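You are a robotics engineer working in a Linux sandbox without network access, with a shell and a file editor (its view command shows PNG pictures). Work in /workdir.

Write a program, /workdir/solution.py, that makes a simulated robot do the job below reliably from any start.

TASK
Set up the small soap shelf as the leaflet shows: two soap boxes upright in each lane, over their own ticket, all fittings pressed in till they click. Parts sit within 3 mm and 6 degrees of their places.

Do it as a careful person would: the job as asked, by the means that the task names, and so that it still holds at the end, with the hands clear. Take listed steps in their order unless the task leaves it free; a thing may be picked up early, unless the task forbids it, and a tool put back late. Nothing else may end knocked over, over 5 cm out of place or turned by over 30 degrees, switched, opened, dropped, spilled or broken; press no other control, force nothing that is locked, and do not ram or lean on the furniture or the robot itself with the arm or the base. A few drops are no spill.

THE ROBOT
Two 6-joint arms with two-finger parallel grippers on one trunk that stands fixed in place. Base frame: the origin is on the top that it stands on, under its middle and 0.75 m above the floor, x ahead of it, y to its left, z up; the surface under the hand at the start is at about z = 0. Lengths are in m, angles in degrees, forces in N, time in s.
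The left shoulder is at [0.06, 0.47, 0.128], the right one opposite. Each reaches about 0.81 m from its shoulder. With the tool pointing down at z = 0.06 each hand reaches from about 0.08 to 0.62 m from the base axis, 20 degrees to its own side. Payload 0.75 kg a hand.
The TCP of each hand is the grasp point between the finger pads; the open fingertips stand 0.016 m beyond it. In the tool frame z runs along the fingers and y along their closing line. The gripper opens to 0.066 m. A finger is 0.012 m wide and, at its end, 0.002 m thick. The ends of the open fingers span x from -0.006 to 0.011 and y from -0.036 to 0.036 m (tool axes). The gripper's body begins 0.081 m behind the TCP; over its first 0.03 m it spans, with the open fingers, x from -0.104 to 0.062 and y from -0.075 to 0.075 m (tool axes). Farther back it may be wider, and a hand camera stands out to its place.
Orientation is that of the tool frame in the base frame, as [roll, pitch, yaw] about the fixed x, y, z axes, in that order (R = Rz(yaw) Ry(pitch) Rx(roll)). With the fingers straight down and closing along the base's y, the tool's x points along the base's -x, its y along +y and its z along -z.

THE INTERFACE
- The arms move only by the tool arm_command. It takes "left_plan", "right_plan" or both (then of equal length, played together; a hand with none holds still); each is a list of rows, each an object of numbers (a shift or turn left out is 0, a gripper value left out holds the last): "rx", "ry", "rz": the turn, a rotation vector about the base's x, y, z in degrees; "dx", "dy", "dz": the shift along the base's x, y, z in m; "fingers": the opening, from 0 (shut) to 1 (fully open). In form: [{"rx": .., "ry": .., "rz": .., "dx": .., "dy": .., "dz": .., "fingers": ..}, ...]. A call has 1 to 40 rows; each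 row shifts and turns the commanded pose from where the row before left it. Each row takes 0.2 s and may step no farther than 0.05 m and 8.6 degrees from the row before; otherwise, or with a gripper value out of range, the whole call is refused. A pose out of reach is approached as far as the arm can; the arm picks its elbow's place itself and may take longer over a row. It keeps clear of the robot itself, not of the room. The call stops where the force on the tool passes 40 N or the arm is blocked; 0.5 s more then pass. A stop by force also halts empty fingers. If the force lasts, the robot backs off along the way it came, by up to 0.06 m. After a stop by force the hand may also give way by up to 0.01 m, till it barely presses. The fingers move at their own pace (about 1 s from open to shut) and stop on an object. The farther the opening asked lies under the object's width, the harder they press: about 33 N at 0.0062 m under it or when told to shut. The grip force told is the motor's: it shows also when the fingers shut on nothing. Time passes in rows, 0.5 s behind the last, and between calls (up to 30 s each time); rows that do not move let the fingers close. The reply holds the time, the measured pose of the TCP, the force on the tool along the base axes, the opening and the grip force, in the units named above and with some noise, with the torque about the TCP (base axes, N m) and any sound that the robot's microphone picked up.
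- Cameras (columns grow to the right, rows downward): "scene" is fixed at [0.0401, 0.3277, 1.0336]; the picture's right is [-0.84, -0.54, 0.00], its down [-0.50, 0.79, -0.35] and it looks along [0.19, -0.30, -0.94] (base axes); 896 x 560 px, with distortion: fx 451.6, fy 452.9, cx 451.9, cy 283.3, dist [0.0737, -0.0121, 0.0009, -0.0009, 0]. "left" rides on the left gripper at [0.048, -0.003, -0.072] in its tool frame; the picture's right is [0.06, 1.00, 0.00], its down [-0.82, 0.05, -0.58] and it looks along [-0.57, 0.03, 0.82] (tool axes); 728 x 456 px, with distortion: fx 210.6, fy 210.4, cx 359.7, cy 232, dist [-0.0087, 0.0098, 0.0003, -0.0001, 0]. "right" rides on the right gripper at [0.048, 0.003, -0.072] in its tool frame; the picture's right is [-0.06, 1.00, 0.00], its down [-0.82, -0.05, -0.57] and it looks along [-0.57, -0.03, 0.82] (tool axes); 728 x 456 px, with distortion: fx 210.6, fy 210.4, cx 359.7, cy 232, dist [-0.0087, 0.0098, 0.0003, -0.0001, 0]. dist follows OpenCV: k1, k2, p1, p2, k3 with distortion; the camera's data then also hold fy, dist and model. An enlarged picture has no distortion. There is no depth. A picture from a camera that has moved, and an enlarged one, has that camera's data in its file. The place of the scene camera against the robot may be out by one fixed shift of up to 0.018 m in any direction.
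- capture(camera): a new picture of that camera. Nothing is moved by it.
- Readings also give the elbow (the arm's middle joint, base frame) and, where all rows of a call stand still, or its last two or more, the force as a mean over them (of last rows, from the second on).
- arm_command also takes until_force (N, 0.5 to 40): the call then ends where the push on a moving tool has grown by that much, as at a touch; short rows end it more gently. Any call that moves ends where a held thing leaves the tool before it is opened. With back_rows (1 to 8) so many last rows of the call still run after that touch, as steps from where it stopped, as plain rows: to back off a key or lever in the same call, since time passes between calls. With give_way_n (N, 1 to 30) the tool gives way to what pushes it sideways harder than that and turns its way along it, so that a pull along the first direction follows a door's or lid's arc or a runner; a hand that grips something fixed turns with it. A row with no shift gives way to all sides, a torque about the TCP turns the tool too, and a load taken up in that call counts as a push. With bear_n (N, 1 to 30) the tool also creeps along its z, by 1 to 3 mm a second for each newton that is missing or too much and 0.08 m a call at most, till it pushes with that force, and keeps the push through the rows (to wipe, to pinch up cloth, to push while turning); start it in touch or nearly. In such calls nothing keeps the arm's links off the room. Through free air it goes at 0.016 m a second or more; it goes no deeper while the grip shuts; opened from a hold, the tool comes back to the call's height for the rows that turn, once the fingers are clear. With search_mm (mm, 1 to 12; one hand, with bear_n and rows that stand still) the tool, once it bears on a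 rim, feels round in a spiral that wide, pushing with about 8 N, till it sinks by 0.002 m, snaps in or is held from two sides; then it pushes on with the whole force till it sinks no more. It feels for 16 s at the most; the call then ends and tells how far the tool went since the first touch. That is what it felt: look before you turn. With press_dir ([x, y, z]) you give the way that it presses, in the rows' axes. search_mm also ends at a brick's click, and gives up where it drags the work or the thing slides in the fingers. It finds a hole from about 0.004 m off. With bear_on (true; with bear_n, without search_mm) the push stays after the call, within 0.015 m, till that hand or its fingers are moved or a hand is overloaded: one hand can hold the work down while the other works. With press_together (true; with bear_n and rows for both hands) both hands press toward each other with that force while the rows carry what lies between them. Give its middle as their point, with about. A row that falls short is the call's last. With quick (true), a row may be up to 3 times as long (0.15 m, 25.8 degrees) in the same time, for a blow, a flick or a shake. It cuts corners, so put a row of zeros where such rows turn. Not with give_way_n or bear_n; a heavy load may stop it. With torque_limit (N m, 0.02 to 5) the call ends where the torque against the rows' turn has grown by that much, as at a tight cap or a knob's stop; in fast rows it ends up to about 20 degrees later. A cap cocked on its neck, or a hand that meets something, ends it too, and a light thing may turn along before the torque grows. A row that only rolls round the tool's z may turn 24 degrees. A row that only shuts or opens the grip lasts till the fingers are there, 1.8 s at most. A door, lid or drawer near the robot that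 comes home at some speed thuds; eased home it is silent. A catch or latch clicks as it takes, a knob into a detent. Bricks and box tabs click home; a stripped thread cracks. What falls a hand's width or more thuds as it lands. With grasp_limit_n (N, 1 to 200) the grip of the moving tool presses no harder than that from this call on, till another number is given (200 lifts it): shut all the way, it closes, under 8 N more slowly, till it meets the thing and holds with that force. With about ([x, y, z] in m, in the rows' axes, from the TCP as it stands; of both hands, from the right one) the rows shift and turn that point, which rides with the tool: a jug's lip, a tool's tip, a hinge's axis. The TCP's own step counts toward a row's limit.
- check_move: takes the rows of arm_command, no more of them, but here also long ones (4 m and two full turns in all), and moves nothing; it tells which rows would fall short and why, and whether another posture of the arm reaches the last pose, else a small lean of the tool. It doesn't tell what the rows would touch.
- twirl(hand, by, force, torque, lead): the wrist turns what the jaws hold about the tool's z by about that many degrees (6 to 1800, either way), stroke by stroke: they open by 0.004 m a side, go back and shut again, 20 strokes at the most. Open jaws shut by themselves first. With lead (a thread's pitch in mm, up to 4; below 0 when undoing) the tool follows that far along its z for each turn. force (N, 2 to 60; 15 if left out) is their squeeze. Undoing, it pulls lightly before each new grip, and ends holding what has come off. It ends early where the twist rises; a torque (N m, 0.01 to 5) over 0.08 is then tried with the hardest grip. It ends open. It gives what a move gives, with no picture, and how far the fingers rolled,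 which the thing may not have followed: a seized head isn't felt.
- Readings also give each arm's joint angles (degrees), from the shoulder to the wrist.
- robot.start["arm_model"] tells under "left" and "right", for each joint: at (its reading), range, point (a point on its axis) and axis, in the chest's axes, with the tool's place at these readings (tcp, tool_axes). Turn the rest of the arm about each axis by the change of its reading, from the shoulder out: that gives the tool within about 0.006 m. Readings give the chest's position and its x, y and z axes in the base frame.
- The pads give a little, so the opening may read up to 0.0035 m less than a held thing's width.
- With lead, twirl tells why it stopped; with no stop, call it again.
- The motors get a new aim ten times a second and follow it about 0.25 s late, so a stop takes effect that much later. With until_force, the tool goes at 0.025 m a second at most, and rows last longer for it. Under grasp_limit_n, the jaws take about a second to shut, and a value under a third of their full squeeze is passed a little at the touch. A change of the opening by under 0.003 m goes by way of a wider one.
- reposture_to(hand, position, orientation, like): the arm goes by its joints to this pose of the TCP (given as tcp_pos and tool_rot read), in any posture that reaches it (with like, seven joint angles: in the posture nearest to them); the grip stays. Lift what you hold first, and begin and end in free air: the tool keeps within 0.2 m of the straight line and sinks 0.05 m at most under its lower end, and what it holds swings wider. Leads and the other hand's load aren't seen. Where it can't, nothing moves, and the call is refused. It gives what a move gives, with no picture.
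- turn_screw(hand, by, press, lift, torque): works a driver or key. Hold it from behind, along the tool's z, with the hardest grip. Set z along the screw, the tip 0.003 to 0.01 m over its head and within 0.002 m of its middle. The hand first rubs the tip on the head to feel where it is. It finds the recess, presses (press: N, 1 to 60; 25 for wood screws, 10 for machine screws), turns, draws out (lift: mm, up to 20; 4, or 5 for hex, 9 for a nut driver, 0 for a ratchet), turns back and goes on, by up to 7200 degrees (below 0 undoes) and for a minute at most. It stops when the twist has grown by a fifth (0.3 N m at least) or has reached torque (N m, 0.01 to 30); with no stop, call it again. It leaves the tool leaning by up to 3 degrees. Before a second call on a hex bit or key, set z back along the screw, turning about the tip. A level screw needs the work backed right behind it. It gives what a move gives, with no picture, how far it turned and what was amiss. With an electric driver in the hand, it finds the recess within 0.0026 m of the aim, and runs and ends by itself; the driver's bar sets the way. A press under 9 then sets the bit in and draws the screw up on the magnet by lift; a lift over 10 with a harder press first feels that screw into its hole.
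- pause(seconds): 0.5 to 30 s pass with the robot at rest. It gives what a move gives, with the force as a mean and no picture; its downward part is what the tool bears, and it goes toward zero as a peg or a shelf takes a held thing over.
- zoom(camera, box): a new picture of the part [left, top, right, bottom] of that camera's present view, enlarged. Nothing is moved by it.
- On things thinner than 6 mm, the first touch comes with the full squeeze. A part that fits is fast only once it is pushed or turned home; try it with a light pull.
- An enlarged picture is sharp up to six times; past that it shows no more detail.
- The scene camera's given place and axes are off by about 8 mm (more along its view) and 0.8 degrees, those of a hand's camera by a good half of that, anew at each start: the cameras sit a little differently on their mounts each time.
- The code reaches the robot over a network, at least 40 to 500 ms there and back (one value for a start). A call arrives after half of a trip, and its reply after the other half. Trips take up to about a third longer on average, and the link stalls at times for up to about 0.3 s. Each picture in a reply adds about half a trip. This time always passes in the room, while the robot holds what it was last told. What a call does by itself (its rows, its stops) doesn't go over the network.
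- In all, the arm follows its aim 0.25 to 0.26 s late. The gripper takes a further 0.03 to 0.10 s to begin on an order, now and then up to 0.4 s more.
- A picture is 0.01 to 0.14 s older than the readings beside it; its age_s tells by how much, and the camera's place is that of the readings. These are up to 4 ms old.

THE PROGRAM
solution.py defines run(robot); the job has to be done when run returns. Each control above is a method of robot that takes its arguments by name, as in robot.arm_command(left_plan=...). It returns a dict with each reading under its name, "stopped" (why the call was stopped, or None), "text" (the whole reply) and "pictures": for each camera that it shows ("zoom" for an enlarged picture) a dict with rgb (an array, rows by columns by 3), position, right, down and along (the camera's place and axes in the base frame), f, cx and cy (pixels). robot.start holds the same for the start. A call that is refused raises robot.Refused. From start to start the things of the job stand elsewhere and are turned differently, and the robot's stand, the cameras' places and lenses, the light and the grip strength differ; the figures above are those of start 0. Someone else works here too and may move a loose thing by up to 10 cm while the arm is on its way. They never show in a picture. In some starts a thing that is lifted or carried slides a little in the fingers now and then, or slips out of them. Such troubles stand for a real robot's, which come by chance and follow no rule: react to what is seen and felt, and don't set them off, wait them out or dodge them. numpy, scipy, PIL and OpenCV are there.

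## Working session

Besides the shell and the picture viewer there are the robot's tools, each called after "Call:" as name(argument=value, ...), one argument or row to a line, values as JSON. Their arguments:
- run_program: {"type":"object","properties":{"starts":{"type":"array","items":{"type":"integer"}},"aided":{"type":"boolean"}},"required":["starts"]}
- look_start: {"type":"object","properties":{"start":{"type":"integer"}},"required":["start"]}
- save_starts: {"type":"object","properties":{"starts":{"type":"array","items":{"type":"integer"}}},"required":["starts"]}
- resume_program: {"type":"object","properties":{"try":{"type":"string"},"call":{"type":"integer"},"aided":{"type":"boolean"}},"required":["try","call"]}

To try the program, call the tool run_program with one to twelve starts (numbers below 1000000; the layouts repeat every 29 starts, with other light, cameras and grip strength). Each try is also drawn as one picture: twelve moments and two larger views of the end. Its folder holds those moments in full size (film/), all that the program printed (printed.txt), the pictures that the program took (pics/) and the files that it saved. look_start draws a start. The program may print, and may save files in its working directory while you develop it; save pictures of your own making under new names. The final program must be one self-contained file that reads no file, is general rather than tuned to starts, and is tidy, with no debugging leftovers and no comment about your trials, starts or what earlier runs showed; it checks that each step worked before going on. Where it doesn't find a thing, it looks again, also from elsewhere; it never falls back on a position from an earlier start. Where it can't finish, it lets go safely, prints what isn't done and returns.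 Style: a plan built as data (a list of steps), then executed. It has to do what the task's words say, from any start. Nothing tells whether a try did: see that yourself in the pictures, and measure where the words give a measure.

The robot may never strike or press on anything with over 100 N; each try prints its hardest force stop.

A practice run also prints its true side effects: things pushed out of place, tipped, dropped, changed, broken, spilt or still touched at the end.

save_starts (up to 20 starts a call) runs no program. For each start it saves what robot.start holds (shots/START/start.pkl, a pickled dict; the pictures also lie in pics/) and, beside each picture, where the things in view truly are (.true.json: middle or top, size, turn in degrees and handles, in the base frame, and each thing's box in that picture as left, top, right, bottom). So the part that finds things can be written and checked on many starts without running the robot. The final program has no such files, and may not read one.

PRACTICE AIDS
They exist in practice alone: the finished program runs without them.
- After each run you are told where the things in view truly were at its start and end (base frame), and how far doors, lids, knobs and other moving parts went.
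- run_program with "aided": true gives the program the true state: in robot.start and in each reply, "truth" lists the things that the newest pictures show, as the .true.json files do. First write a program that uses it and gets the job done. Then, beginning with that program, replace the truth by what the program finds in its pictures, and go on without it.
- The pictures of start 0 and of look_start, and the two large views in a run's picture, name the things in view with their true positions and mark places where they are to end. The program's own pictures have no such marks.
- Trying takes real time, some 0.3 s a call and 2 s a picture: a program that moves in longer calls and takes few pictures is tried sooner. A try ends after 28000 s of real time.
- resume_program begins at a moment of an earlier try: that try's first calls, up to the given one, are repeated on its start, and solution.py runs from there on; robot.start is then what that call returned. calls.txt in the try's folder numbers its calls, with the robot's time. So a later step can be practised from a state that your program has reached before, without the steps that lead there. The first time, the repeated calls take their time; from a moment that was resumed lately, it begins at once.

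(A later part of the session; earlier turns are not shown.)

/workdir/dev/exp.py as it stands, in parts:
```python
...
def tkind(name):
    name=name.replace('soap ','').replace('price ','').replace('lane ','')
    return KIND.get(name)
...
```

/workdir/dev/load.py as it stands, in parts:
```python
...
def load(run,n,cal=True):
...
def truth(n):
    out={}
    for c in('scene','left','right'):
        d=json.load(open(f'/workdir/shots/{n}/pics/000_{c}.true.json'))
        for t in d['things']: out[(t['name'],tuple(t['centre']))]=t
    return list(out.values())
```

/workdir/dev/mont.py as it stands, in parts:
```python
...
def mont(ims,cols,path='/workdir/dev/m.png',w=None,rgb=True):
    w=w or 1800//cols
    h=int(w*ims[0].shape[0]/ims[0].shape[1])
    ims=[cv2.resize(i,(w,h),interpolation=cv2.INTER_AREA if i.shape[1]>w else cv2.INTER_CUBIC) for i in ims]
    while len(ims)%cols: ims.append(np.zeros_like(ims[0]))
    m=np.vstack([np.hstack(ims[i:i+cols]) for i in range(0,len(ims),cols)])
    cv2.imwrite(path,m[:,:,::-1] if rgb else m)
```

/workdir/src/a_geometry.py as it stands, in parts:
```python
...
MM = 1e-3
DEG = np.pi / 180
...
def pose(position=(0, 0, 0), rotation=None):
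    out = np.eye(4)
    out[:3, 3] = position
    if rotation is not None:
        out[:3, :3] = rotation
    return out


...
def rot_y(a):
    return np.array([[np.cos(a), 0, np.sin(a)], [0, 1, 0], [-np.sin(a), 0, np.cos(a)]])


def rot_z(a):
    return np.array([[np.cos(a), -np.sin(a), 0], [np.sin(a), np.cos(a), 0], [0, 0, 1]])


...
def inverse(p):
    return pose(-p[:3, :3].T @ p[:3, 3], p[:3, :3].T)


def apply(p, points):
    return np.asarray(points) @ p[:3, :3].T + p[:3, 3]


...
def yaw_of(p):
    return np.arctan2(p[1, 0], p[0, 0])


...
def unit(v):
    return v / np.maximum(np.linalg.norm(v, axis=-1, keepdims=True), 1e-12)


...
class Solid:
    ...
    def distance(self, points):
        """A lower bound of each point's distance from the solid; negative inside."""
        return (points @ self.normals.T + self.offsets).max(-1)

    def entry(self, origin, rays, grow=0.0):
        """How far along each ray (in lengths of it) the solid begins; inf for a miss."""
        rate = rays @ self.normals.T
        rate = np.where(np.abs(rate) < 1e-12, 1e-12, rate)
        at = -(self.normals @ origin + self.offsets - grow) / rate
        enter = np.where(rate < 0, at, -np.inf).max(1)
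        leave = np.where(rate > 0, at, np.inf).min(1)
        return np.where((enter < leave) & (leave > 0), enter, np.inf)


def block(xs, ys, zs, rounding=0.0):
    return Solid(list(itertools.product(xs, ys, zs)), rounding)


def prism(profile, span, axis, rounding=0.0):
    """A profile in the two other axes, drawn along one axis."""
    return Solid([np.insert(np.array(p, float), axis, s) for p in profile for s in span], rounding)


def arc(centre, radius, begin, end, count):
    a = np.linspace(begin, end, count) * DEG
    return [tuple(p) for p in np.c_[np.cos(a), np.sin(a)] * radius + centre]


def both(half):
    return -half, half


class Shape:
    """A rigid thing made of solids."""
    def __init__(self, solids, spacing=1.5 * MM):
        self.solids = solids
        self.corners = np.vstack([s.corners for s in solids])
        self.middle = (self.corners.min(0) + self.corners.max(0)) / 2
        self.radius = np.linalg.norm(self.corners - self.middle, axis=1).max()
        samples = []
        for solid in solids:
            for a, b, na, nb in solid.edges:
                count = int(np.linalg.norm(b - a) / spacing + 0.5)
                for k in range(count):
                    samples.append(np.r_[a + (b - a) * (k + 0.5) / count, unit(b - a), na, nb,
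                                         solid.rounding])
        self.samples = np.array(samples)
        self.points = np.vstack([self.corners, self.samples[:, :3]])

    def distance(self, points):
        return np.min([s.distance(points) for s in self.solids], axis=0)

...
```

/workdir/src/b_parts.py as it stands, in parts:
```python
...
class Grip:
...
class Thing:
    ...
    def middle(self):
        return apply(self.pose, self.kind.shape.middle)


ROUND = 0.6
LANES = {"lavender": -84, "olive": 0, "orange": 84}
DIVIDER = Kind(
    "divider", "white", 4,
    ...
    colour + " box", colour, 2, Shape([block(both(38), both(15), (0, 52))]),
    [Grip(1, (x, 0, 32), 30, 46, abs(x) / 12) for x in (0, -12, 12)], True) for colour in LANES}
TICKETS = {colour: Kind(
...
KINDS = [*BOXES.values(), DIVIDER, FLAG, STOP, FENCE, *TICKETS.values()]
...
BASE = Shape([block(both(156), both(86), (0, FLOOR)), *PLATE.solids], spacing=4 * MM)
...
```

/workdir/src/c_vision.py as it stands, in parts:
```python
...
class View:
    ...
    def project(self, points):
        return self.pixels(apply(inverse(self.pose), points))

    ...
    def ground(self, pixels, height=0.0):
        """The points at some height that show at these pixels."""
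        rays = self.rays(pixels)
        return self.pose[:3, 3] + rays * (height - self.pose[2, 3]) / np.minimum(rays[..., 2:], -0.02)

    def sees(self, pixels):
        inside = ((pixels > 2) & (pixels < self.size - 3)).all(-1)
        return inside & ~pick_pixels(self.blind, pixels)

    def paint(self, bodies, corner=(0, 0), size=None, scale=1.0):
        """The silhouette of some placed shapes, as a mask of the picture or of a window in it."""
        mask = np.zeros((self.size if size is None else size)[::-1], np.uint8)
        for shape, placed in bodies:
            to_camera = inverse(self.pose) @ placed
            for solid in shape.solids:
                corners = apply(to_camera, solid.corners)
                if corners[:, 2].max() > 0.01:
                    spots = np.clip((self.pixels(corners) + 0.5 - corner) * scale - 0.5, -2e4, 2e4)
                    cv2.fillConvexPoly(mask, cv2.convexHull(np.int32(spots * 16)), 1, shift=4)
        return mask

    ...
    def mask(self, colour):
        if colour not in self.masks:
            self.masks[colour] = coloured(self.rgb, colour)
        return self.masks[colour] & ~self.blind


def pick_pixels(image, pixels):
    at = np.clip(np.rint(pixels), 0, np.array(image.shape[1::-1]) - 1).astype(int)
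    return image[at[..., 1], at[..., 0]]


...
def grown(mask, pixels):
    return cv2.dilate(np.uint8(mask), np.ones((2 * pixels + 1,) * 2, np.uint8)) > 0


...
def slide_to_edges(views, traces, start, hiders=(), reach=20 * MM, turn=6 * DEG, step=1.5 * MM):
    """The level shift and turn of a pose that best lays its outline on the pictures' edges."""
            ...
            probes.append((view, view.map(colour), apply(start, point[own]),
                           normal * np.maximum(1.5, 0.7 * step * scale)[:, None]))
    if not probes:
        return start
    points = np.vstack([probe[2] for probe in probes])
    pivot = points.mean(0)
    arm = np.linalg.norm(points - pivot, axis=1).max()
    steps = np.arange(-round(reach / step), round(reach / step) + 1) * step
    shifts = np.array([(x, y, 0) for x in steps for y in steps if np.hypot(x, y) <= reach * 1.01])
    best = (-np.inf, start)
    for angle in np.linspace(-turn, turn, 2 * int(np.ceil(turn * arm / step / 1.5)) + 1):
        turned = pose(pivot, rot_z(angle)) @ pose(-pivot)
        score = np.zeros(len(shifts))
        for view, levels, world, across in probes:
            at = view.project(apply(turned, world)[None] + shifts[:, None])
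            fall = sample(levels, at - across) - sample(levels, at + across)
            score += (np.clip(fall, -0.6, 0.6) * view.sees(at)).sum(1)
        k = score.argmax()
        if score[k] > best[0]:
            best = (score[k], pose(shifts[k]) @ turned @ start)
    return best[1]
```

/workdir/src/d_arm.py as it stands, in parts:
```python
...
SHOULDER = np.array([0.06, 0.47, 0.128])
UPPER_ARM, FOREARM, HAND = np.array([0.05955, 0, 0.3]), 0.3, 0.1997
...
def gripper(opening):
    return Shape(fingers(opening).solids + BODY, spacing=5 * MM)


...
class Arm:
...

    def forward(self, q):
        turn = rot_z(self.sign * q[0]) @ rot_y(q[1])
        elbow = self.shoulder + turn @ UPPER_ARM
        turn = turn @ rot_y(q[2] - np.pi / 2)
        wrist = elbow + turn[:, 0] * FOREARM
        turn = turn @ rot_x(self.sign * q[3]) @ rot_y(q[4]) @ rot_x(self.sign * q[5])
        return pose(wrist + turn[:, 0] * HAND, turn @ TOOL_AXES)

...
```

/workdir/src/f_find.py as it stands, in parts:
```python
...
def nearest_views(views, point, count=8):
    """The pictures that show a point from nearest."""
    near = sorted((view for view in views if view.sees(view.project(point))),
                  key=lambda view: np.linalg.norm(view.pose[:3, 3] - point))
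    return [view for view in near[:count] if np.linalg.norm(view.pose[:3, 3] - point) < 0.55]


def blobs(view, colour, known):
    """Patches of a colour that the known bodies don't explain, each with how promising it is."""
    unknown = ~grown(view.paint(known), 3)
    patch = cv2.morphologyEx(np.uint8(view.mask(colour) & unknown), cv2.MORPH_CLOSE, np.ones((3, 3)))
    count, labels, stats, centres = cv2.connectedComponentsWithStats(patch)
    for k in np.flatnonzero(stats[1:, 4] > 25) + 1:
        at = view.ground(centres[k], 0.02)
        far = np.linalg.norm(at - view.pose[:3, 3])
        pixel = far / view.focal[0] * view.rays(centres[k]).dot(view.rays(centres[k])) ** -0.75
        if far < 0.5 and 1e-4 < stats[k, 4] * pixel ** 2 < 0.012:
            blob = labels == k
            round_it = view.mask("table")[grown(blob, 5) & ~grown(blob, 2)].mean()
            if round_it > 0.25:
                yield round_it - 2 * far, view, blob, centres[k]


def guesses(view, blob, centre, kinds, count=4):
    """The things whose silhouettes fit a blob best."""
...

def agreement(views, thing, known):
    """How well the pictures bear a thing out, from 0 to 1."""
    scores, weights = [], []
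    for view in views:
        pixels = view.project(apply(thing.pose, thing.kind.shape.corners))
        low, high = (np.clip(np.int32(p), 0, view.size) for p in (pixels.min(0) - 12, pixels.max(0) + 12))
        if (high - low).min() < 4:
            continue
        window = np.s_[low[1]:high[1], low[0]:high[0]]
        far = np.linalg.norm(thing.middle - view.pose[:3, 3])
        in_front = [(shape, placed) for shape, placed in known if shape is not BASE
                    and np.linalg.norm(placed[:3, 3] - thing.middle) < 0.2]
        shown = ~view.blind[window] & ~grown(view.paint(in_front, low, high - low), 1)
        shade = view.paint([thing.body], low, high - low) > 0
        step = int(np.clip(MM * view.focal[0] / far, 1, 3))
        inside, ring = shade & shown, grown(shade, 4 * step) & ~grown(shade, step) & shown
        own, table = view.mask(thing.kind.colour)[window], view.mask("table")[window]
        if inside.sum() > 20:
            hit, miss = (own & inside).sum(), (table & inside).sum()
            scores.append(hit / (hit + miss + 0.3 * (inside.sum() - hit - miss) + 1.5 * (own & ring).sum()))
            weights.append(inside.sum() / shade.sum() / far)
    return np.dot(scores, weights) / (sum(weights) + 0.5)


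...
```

View /workdir/dev/m.png

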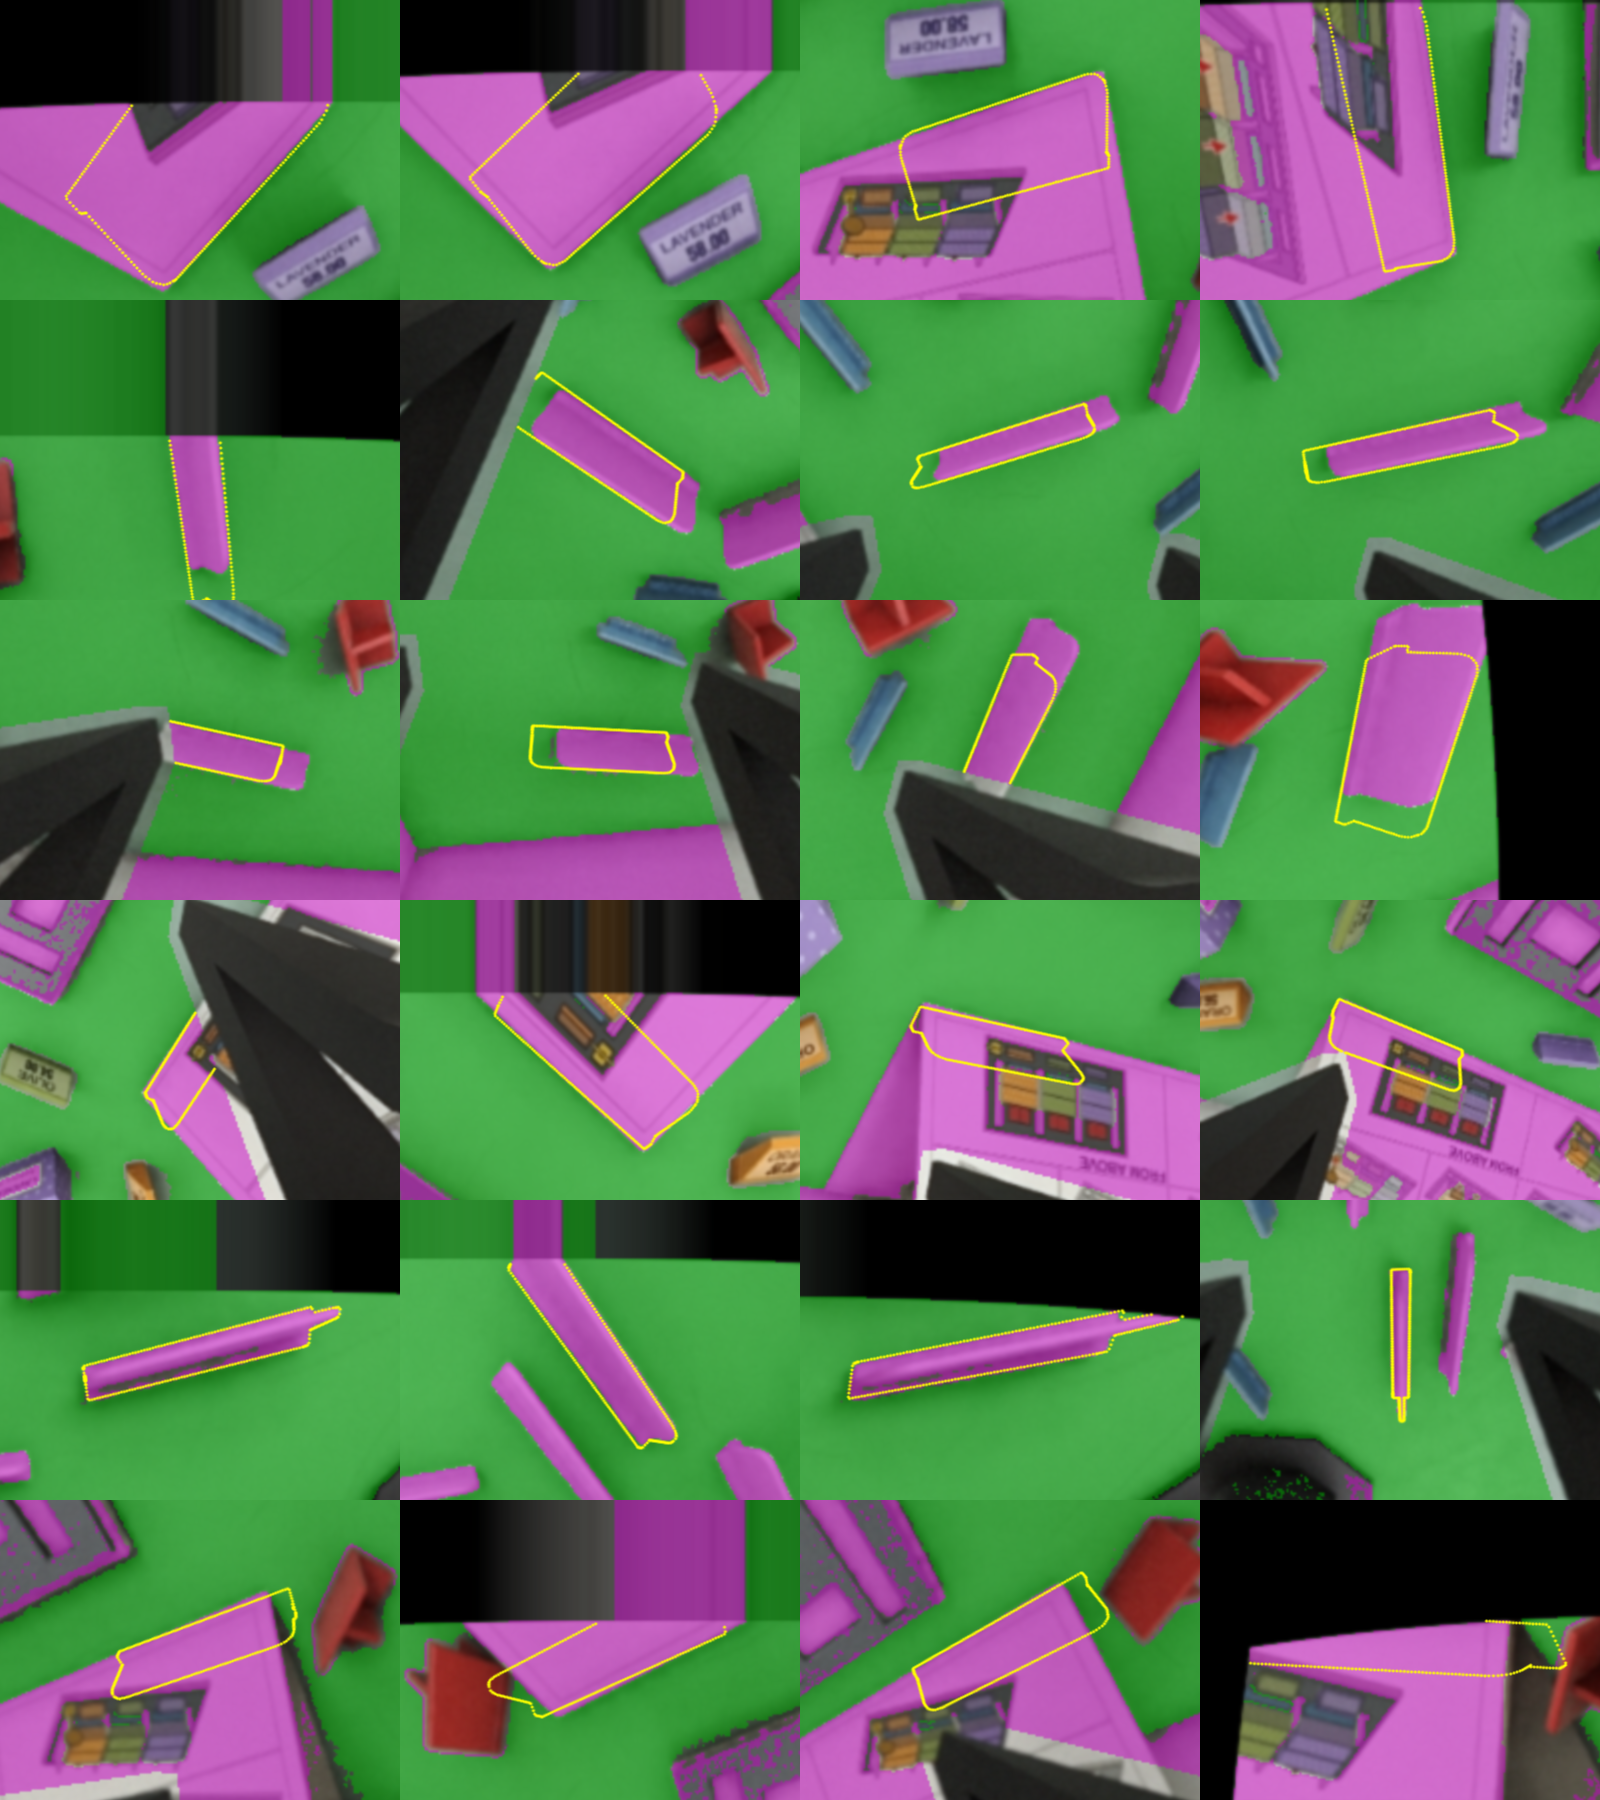

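```bash
cd /workdir; python3 - <<'E'
s=open('src/f_find.py').read()
i=s.index('def agreement')
s=s[:i]+'''def agreement(views, thing, others):
    """How well the pictures bear a thing out, from 0 to 1; other things may hide it."""
    near = [other.body for other in others if np.linalg.norm(other.middle - thing.middle) < 0.2]
    scores, weights = [], []
    for view in views:
        pixels = view.project(apply(thing.pose, thing.kind.shape.corners))
        low, high = np.clip(np.int32([pixels.min(0) - 12, pixels.max(0) + 12]), 0, view.size)
        if (high - low).min() < 4:
            continue
        window = np.s_[low[1]:high[1], low[0]:high[0]]
        far = np.linalg.norm(thing.middle - view.pose[:3, 3])
        shown = ~view.blind[window] & ~grown(view.paint(near, low, high - low), 1)
        shade = view.paint([thing.body], low, high - low) > 0
        step = int(np.clip(MM * view.focal[0] / far, 1, 3))
        inside, ring = shade & shown, grown(shade, 4 * step) & ~grown(shade, step) & shown
        if inside.sum() > 20 and ring.any():
            own, table = view.mask(thing.kind.colour)[window], view.mask("table")[window]
            hit, miss = own[inside].mean(), table[inside].mean()
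            scores.append(hit / (0.3 + 0.7 * (hit + miss)) * (1 - 0.8 * own[ring].mean()))
            weights.append(inside.sum() / shade.sum() / far)
    return np.dot(scores, weights) / (sum(weights) + 0.5)


def find_things(views, kinds, fixed, others, least=0.6):
    """The things of these kinds that the pictures show besides the others, the surest first."""
    found = {}
    for colour in dict.fromkeys(kind.colour for kind in kinds):
        own = [kind for kind in kinds if kind.colour == colour]
        known = fixed + [thing.body for thing in [*others, *found]]
        patches = [patch for view in views for patch in blobs(view, colour, known)]
        for _, view, blob, centre in sorted(patches, key=lambda patch: -patch[0])[:40]:
            things = [*others, *found]
            known = fixed + [thing.body for thing in things]
            if grown(view.paint(known), 3)[blob].mean() > 0.5:
                continue
            scores = {}
            for thing in guesses(view, blob, centre, own):
                near = nearest_views(views, thing.middle)
                if agreement(near, thing, things) < 0.2:
                    continue
                for reach, turn, step in ((21, 12, 3), (4.5, 4, 1.5)):
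                    thing.pose = slide_to_edges(near, thing.kind.traces, thing.pose, (),
                                                reach * MM, turn * DEG, step * MM)
                if min(gap(thing.body, body) for body in known) > -5 * MM:
                    scores[thing] = agreement(near, thing, things) + 0.03 * thing.upright
            best = max(scores, key=scores.get, default=None)
            if best and scores[best] > least:
                found[best] = scores[best]
    return dict(sorted(found.items(), key=lambda item: -item[1]))
'''
open('src/f_find.py','w').write(s)

s=open('src/a_geometry.py').read()
s+='''

def gap(first, second, far=0.03):
    """About how far apart two placed shapes are, up to far; negative where they overlap."""
    least = far
    for (shape, placed), (other, where) in ((first, second), (second, first)):
        relative = inverse(where) @ placed
        if np.linalg.norm(apply(relative, shape.middle) - other.middle) > shape.radius + other.radius + far:
            break
        least = min(least, other.nearest(apply(relative, shape.points), far))
    return least
'''
s=s.replace('''    def entry(self, origin, rays, grow=0.0):
        return np.min(''','''    def nearest(self, points, far):
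        """The distance of the nearest of some points, up to far."""
        near = points[(np.abs(points - self.middle) < self.half + far).all(1)]
        return min(self.distance(near).min(), far) if len(near) else far

    def entry(self, origin, rays, grow=0.0):
        return np.min(''')
s=s.replace('''        self.radius = np.linalg.norm(self.corners - self.middle, axis=1).max()
''','''        self.half = self.corners.max(0) - self.middle
        self.radius = np.linalg.norm(self.corners - self.middle, axis=1).max()
''')
open('src/a_geometry.py','w').write(s)

s=open('src/b_parts.py').read()
s=s.replace('''        return apply(self.pose, self.kind.shape.middle)
''','''        return apply(self.pose, self.kind.shape.middle)

    @property
    def upright(self):
        return self.pose[2, 2] > 0.99
''')
s=s.replace("[Grip(1, (x, 0, 32), 30, 46, abs(x) / 12) for x in (0, -12, 12)]","[Grip(1, (x, 0, 38), 30, 46, abs(x) / 12) for x in (0, -12, 12)]")
open('src/b_parts.py','w').write(s)

s=open('src/c_vision.py').read()
s=s.replace('''            for solid in shape.solids:
                corners = apply(to_camera, solid.corners)
                if corners[:, 2].max() > 0.01:
                    spots = np.clip((self.pixels(corners) + 0.5 - corner) * scale - 0.5, -2e4, 2e4)
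                    cv2.fillConvexPoly(mask, cv2.convexHull(np.int32(spots * 16)), 1, shift=4)
''','''            for solid in shape.solids:
                corners = ahead(apply(to_camera, solid.corners))
                if len(corners):
                    spots = (self.pixels(corners) + 0.5 - corner) * scale - 0.5
                    cv2.fillConvexPoly(mask, cv2.convexHull(np.int32(spots * 16)), 1, shift=4)
''')
s=s.replace('''def pick_pixels(''','''def ahead(corners, near=0.01):
    """The corners of a convex solid, cut off just in front of the camera."""
    front, back = corners[corners[:, 2] > near], corners[corners[:, 2] <= near]
    if not len(back):
        return front
    share = (front[:, None, 2:] - near) / (front[:, None, 2:] - back[:, 2:])
    return np.vstack([front, (front[:, None] + (back - front[:, None]) * share).reshape(-1, 3)])


def pick_pixels(''')
open('src/c_vision.py','w').write(s)

s=open('src/d_arm.py').read()
s=s.replace('''    def forward(self, q):
        turn = rot_z(self.sign * q[0]) @ rot_y(q[1])
        elbow = self.shoulder + turn @ UPPER_ARM
''','''    def elbow(self, q):
        return self.shoulder + rot_z(self.sign * q[0]) @ rot_y(q[1]) @ UPPER_ARM

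    def forward(self, q):
        turn = rot_z(self.sign * q[0]) @ rot_y(q[1])
        elbow = self.shoulder + turn @ UPPER_ARM
''')
open('src/d_arm.py','w').write(s)
E
cat > src/g_world.py <<'E'
# ---------------------------------------------------------------- what stands on the table

CELL = 5 * MM
CELL_X, CELL_Y = np.arange(-0.06, 0.86, CELL), np.arange(-0.7, 0.86, CELL)
CELLS = np.stack(np.meshgrid(CELL_X, CELL_Y, [0.0], indexing="ij"), -1)[:, :, 0]
STAND = Shape(
    [prism(arc((0, 0), 55, 0, 315, 8), (0, 60), 2), block((-200, 32), both(32), (0, 600))]
    + [solid for y in both(SHOULDER[1] / MM) for solid in (
        prism(arc((SHOULDER[0] / MM, y), 108, 22.5, 337.5, 8), (0, 22), 2),
        prism(arc((SHOULDER[0] / MM, y), 66, 22.5, 337.5, 8), (0, 160), 2))], spacing=12 * MM)


def room(back, left, foot, span):
    """The two walls, and the leaflet that leans back from its foot (mm)."""
    return Shape([block((back, back + 100), (-900, left), (0, 700)),
                  block((-300, back), (left, left + 100), (0, 700)),
                  prism([(foot, 0), (foot + 140, 265), (back, 265), (back, 0)], span, 1)], spacing=12 * MM)


def table_counts(views, points):
    """In how many pictures the table shows at each point, or behind it."""
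    counts = np.zeros(points.shape[:-1], int)
    for view in views:
        pixels = view.project(points)
        near = np.linalg.norm(points - view.pose[:3, 3], axis=-1) < 0.7
        counts += near & view.sees(pixels) & pick_pixels(~grown(~view.mask("table"), 1), pixels)
    return counts


class World:
    """The room, the base and the parts, as far as they are known."""

    def __init__(self):
        self.room = room(630, 585, 440, (-300, 350))        # the space that is safe until it is seen
        self.base, self.things = None, []
        self.clutter = np.zeros((0, 3))
        self.bare = np.zeros(CELLS.shape[:2], bool)

    @property
    def fixed(self):
        base = [] if self.base is None else [(BASE, self.base)]
        return [(self.room, np.eye(4)), (STAND, np.eye(4))] + base

    def measure_room(self, views):
        """The walls and the leaflet stand where the bare table ends."""
        bare = np.uint8(table_counts(views, CELLS) > 0)
        self.bare = bare = cv2.morphologyEx(bare, cv2.MORPH_OPEN, np.ones((3, 3))) > 0
        left = np.median(np.where(bare, CELL_Y, 0).max(1)[(CELL_X > 0.25) & (CELL_X < 0.6)])
        ends = np.where(bare, CELL_X[:, None], 0).max(0)
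        within = (CELL_Y > -0.45) & (CELL_Y < left - 0.05)
        back = np.percentile(ends[within], 75)
        short = np.r_[0, within & (ends < back - 0.1), 0]
        runs = np.flatnonzero(np.diff(short)).reshape(-1, 2)
        first, last = max(runs, key=lambda run: run[1] - run[0], default=(0, 1))
        self.room = room(back / MM, left / MM, np.percentile(ends[first:last], 70) / MM,
                         CELL_Y[[first, last]] / MM)

    def measure_clutter(self, views):
        """Whatever else hides the table stands as high as no view of the table passes."""
        bodies = self.fixed + [thing.body for thing in self.things]
        hidden = np.zeros(self.bare.shape, int)
        for view in views:
            pixels = view.project(CELLS)
            hidden += view.sees(pixels) & ~pick_pixels(grown(view.paint(bodies), 3), pixels)
        spots = CELLS[cv2.morphologyEx(np.uint8((hidden > 1) & ~self.bare), cv2.MORPH_OPEN,
                                       np.ones((2, 2))) > 0]
        for shape, placed in bodies:
            spots = spots[shape.distance(apply(inverse(placed), spots + (0, 0, CELL))) > 0.02]
        columns = spots[:, None] + np.arange(0, 0.15, CELL)[:, None] * (0, 0, 1)
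        self.clutter = columns[np.cumsum(table_counts(views, columns), 1) == 0]

    def clearance(self, body, ignore=None, table=True):
        """How much room a placed shape has beyond the margin that each neighbour calls for."""
        shape, placed = body
        margins = zip(self.fixed, (10 * MM, 8 * MM, 1 * MM))
        margins = [*margins, *((thing.body, (1 if thing.fitted else 4) * MM)
                               for thing in self.things if thing is not ignore)]
        least = min(gap(body, other) - margin for other, margin in margins)
        if table:
            least = min(least, apply(placed, shape.corners)[:, 2].min() - 2 * MM)
        near = self.clutter[(np.abs(self.clutter - placed[:3, 3]) < 0.2).all(1)]
        return min(least, shape.nearest(apply(inverse(placed), near), 0.03) - 6 * MM)

    def arm_clearance(self, arm, q, opening, ignore=None):
        """The same for a gripper, which must also keep off its own arm, and for the elbow."""
        tool, elbow = arm.forward(q), arm.elbow(q)
        wrist = tool[:3, 3] - tool[:3, 2] * HAND
        links = np.vstack([np.linspace(arm.shoulder, elbow, 10),
                           np.linspace(elbow, wrist + unit(elbow - wrist) * 0.09, 8)])
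        hand = gripper(opening)
        return min(self.clearance((hand, tool), ignore), self.room.nearest(links, 0.1) - 0.04,
                   hand.nearest(apply(inverse(tool), links), 0.1) - 0.025)
E
cat > dev/t10.py <<'E'
from load import *
from exp import tkind
from mont import mont
import time
ims=[]
for run in sys.argv[2:]:
    n=int(run.split('start')[1]); arms,base,views=load('/workdir/runs/'+run,n)
    t=time.process_time(); W=World(); W.base=base; W.measure_room(views); t1=time.process_time()
    F=find_things(views,KINDS,W.fixed,[],.45); t2=time.process_time(); acc=[];rej=[]
    for th,s in F.items(): (acc if sum(o.kind is th.kind for _,o in acc)<th.kind.count else rej).append((s,th))
    W.things=[th for _,th in acc]; W.measure_clutter(views); t3=time.process_time()
    T=[t for t in truth(n%29) if tkind(t['name'])]; D=[]
    for s,th in acc:
        m=min(T,key=lambda t:np.linalg.norm(t['centre']-th.middle)); d=(th.middle-m['centre'])/MM
        if np.linalg.norm(d)<25:
            m['got']=1; p=180 if th.kind.two_faced else 360; D.append([*d[:2],(yaw_of(th.pose)/DEG-m['yaw']+p/2)%p-p/2])
            if tkind(m['name']) is not th.kind: print('WRONG',m)
    print(run,len(acc),'cpu %.0f %.0f %.0f'%(t1-t,t2-t1,t3-t2),'lowest',[(th.kind.name,round(float(s),2)) for s,th in acc[-2:]],'rej',[(th.kind.name,round(float(s),2)) for s,th in rej[:2]],'lying',[th.kind.name for _,th in acc if th.pose[2,2]<.99],'mean',np.mean(D,0),'max',abs(np.array(D)-np.mean(D,0)).max(0),'missed',[(t['name'],t['centre']) for t in T if 'got' not in t],len(W.clutter))
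    pickle.dump(([(th.kind.name,th.pose) for _,th in acc],[s.corners for s in W.room.solids],W.clutter,W.bare),open('/workdir/runs/'+run+'/world.pkl','wb'))
    im=np.zeros(W.bare.shape+(3,),'u1'); im[W.bare]=(60,110,80)
    for sh,p in W.fixed+[t.body for t in W.things]:
        im[np.min([sh.distance(apply(inverse(p),CELLS+(0,0,z))) for z in(.003,.02)],0)<.001]+=np.uint8((110,80,140))
    for x,y,z in W.clutter: im[int(round((x+.06)/CELL)),int(round((y+.7)/CELL))]=(255,int(255-z*1700),0)
    ims.append(cv2.resize(im[::-1,::-1],None,fx=2,fy=2,interpolation=0))
mont(ims,3,path='/workdir/dev/'+sys.argv[1],w=624)
E
cd dev; python3 t10.py m10.png 010_start9 010_start16 010_start0 & python3 t10.py m11.png 010_start17 010_start2; wait; python3 -c "
import cv2,numpy as np
cv2.imwrite('m.png',np.vstack([cv2.imread('m10.png'),cv2.imread('m11.png')]))"
```

```text
010_start17 20 cpu 0 19 1 lowest [('lavender box', 0.7), ('olive box', 0.67)] rej [('olive ticket', 0.69), ('lavender ticket', 0.69)] lying ['lavender box', 'olive box'] mean [ 1.06  1.72 -3.91] max [ 8.33  8.37 46.09] missed [] 61750
010_start2 20 cpu 0 17 1 lowest [('divider', 0.87), ('divider', 0.86)] rej [('orange box', 0.67), ('front fence', 0.63)] lying [] mean [-7.22  4.05 -0.07] max [2.43 2.32 1.07] missed [] 46270
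010_start9 19 cpu 0 22 1 lowest [('flag', 0.88), ('olive ticket', 0.78)] rej [('back stop', 0.64), ('flag', 0.58)] lying [] mean [-0.09  1.67  0.57] max [2.77 2.07 1.57] missed [('lavender soap box', [0.344, -0.149, 0.026])] 95783
010_start16 20 cpu 0 18 1 lowest [('divider', 0.87), ('divider', 0.75)] rej [('orange box', 0.66), ('back stop', 0.62)] lying [] mean [ 1.65 -0.59 -0.31] max [14.74  4.68  0.69] missed [] 48910
010_start0 19 cpu 0 20 0 lowest [('olive ticket', 0.87), ('divider', 0.87)] rej [('back stop', 0.66), ('front fence', 0.61)] lying ['back stop'] mean [ 2.5  -3.83 -0.93] max [5.74 3.65 3.07] missed [('olive soap box', [0.404, -0.235, 0.026])] 25246
```

View /workdir/dev/m.png

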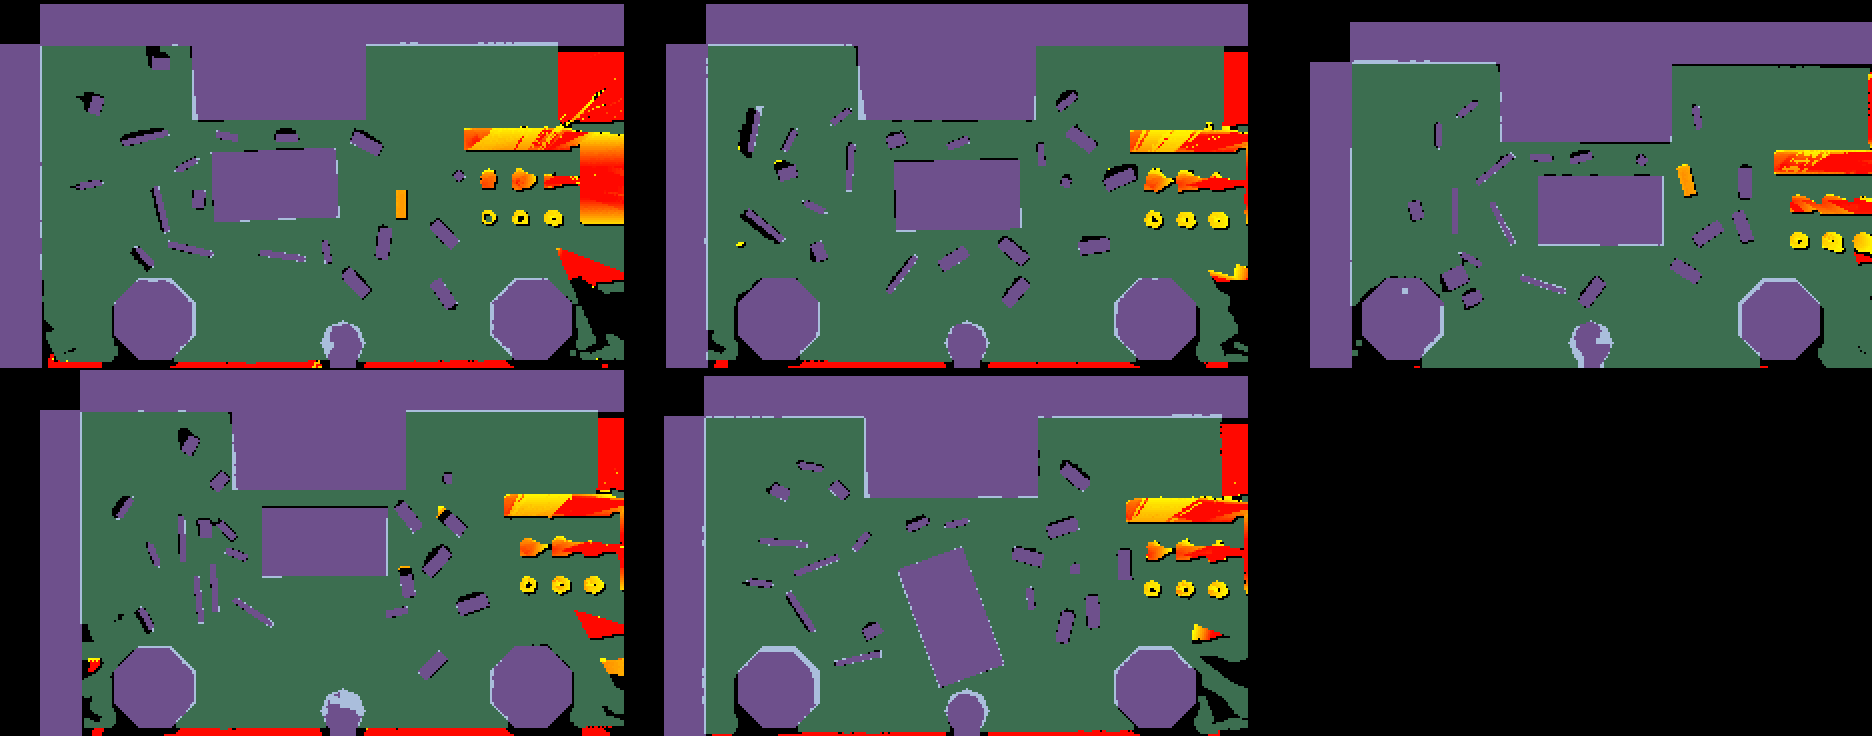

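```bash
cd /workdir; python3 - <<'E'
s=open('src/f_find.py').read()
i=s.index('def find_things')
s=s[:i]+'''def best_guess(views, patch, kinds, things):
    """The thing that explains a blob best in all the pictures, and its score."""
    best = (0.0, None)
    for thing in guesses(*patch, kinds):
        near = nearest_views(views, thing.middle)
        if agreement(near, thing, things) > 0.2:
            for reach, turn, step in ((21, 12, 3), (9, 3, 1.5)):
                thing.pose = slide_to_edges(near, thing.kind.traces, thing.pose, (),
                                            reach * MM, turn * DEG, step * MM)
            score = agreement(near, thing, things) + 0.03 * thing.upright
            best = max(best, (score, thing), key=lambda item: item[0])
    return best


def find_things(views, kinds, fixed, others, least=0.65):
    """The things of these kinds that the pictures show besides the others, the surest first."""
    found, doubtful = {}, {}

    def keep(thing, score):
        if all(gap(thing.body, body) > -5 * MM for body in fixed + [t.body for t in [*others, *found]]):
            found[thing] = score

    for colour in dict.fromkeys(kind.colour for kind in kinds):
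        patches = [patch for view in views for patch in blobs(view, colour, fixed, others)]
        tried = np.zeros((0, 3))
        for _, view, blob, centre in sorted(patches, key=lambda patch: -patch[0]):
            things, at = [*others, *found], view.ground(centre, 0.02)
            if (grown(view.paint([thing.body for thing in things]), 3)[blob].mean() > 0.5
                    or (np.linalg.norm(tried - at, axis=1) < 0.05).sum() > 3):
                continue
            score, thing = best_guess(views, (view, blob, centre),
                                      [kind for kind in kinds if kind.colour == colour], things)
            if score > 0.86:
                keep(thing, score)
            else:
                tried = np.vstack([tried, at])
                if score > least:
                    doubtful[thing] = score
    for thing in sorted(doubtful, key=doubtful.get, reverse=True):
        keep(thing, doubtful[thing])
    return dict(sorted(found.items(), key=lambda item: -item[1]))
'''
s=s.replace('''def blobs(view, colour, known):
    """Patches of a colour that the known bodies don't explain, each with how promising it is."""
    unknown = ~grown(view.paint(known), 3)
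''','''def blobs(view, colour, fixed, things):
    """Patches of a colour that nothing known explains, each with how promising it is."""
    unknown = ~grown(view.paint([thing.body for thing in things] + fixed * (colour == "white")), 3)
''')
s=s.replace('''        if far < 0.5 and 1e-4 < stats[k, 4] * pixel ** 2 < 0.012:
''','''        free = all(shape.distance(apply(inverse(placed), at + (0, 0, 0.01))) > 0 for shape, placed in fixed)
        if free and far < 0.5 and 1e-4 < stats[k, 4] * pixel ** 2 < 0.012:
''')
s=s.replace('''            if round_it > 0.25:
                yield round_it''','''            if round_it > 0.15:
                yield round_it''')
open('src/f_find.py','w').write(s)
s=open('src/c_vision.py').read()
s=s.replace('''    best = (-np.inf, start)
    for angle''','''    shifts = shifts @ rot_z(-yaw_of(start))
    best = (-np.inf, start)
    for angle''').replace("shifts @ rot_z(-yaw_of(start))","shifts @ rot_z(yaw_of(start)).T")
s=s.replace('''            at = view.project(apply(turned, world)[None] + shifts[:, None])
''','''            at = view.project(apply(turned, world)[None] + apply(pose(rotation=turned[:3, :3]), shifts)[:, None])
''') if 0 else s
s=s.replace('''        score = np.zeros(len(shifts))
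        for view, levels, world, across in probes:
            at = view.project(apply(turned, world)[None] + shifts[:, None])
''','''        score, shifts = np.zeros(len(grid)), grid @ rot_z(yaw_of(start) + angle).T
        for view, levels, world, across in probes:
            at = view.project(apply(turned, world)[None] + shifts[:, None])
''').replace("    shifts = shifts @ rot_z(yaw_of(start)).T\n","").replace("    shifts = np.array([(x, y, 0) for x in steps","    grid = np.array([(x, y, 0) for x in steps")
open('src/c_vision.py','w').write(s)
E
cd dev; python3 t10.py m10.png 010_start9 010_start16 010_start0 & python3 t10.py m11.png 010_start17 010_start2; wait
```

```text
010_start17 20 cpu 0 26 1 lowest [('divider', 0.9), ('divider', 0.86)] rej [('divider', 0.76), ('divider', 0.76)] lying [] mean [2.54 2.56 0.03] max [2.19 1.29 1.97] missed [] 61578
010_start2 20 cpu 0 26 0 lowest [('olive ticket', 0.87), ('divider', 0.87)] rej [('divider', 0.68), ('divider', 0.67)] lying [] mean [-7.37  4.05  0.2 ] max [2.57 1.31 1.8 ] missed [] 46270
010_start9 20 cpu 0 34 1 lowest [('flag', 0.88), ('olive ticket', 0.79)] rej [('olive ticket', 0.78), ('olive ticket', 0.78)] lying [] mean [0.2  1.51 0.87] max [2.72 1.96 1.87] missed [] 94925
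010_start16 20 cpu 0 27 1 lowest [('olive box', 0.9), ('divider', 0.88)] rej [('divider', 0.76), ('divider', 0.74)] lying [] mean [ 0.72 -0.47 -0.57] max [3.13 1.63 1.57] missed [] 48907
010_start0 20 cpu 0 23 0 lowest [('divider', 0.88), ('olive ticket', 0.87)] rej [('divider', 0.78), ('divider', 0.78)] lying ['back stop'] mean [ 2.18 -3.78 -0.8 ] max [5.38 3.36 1.8 ] missed [] 24106
```

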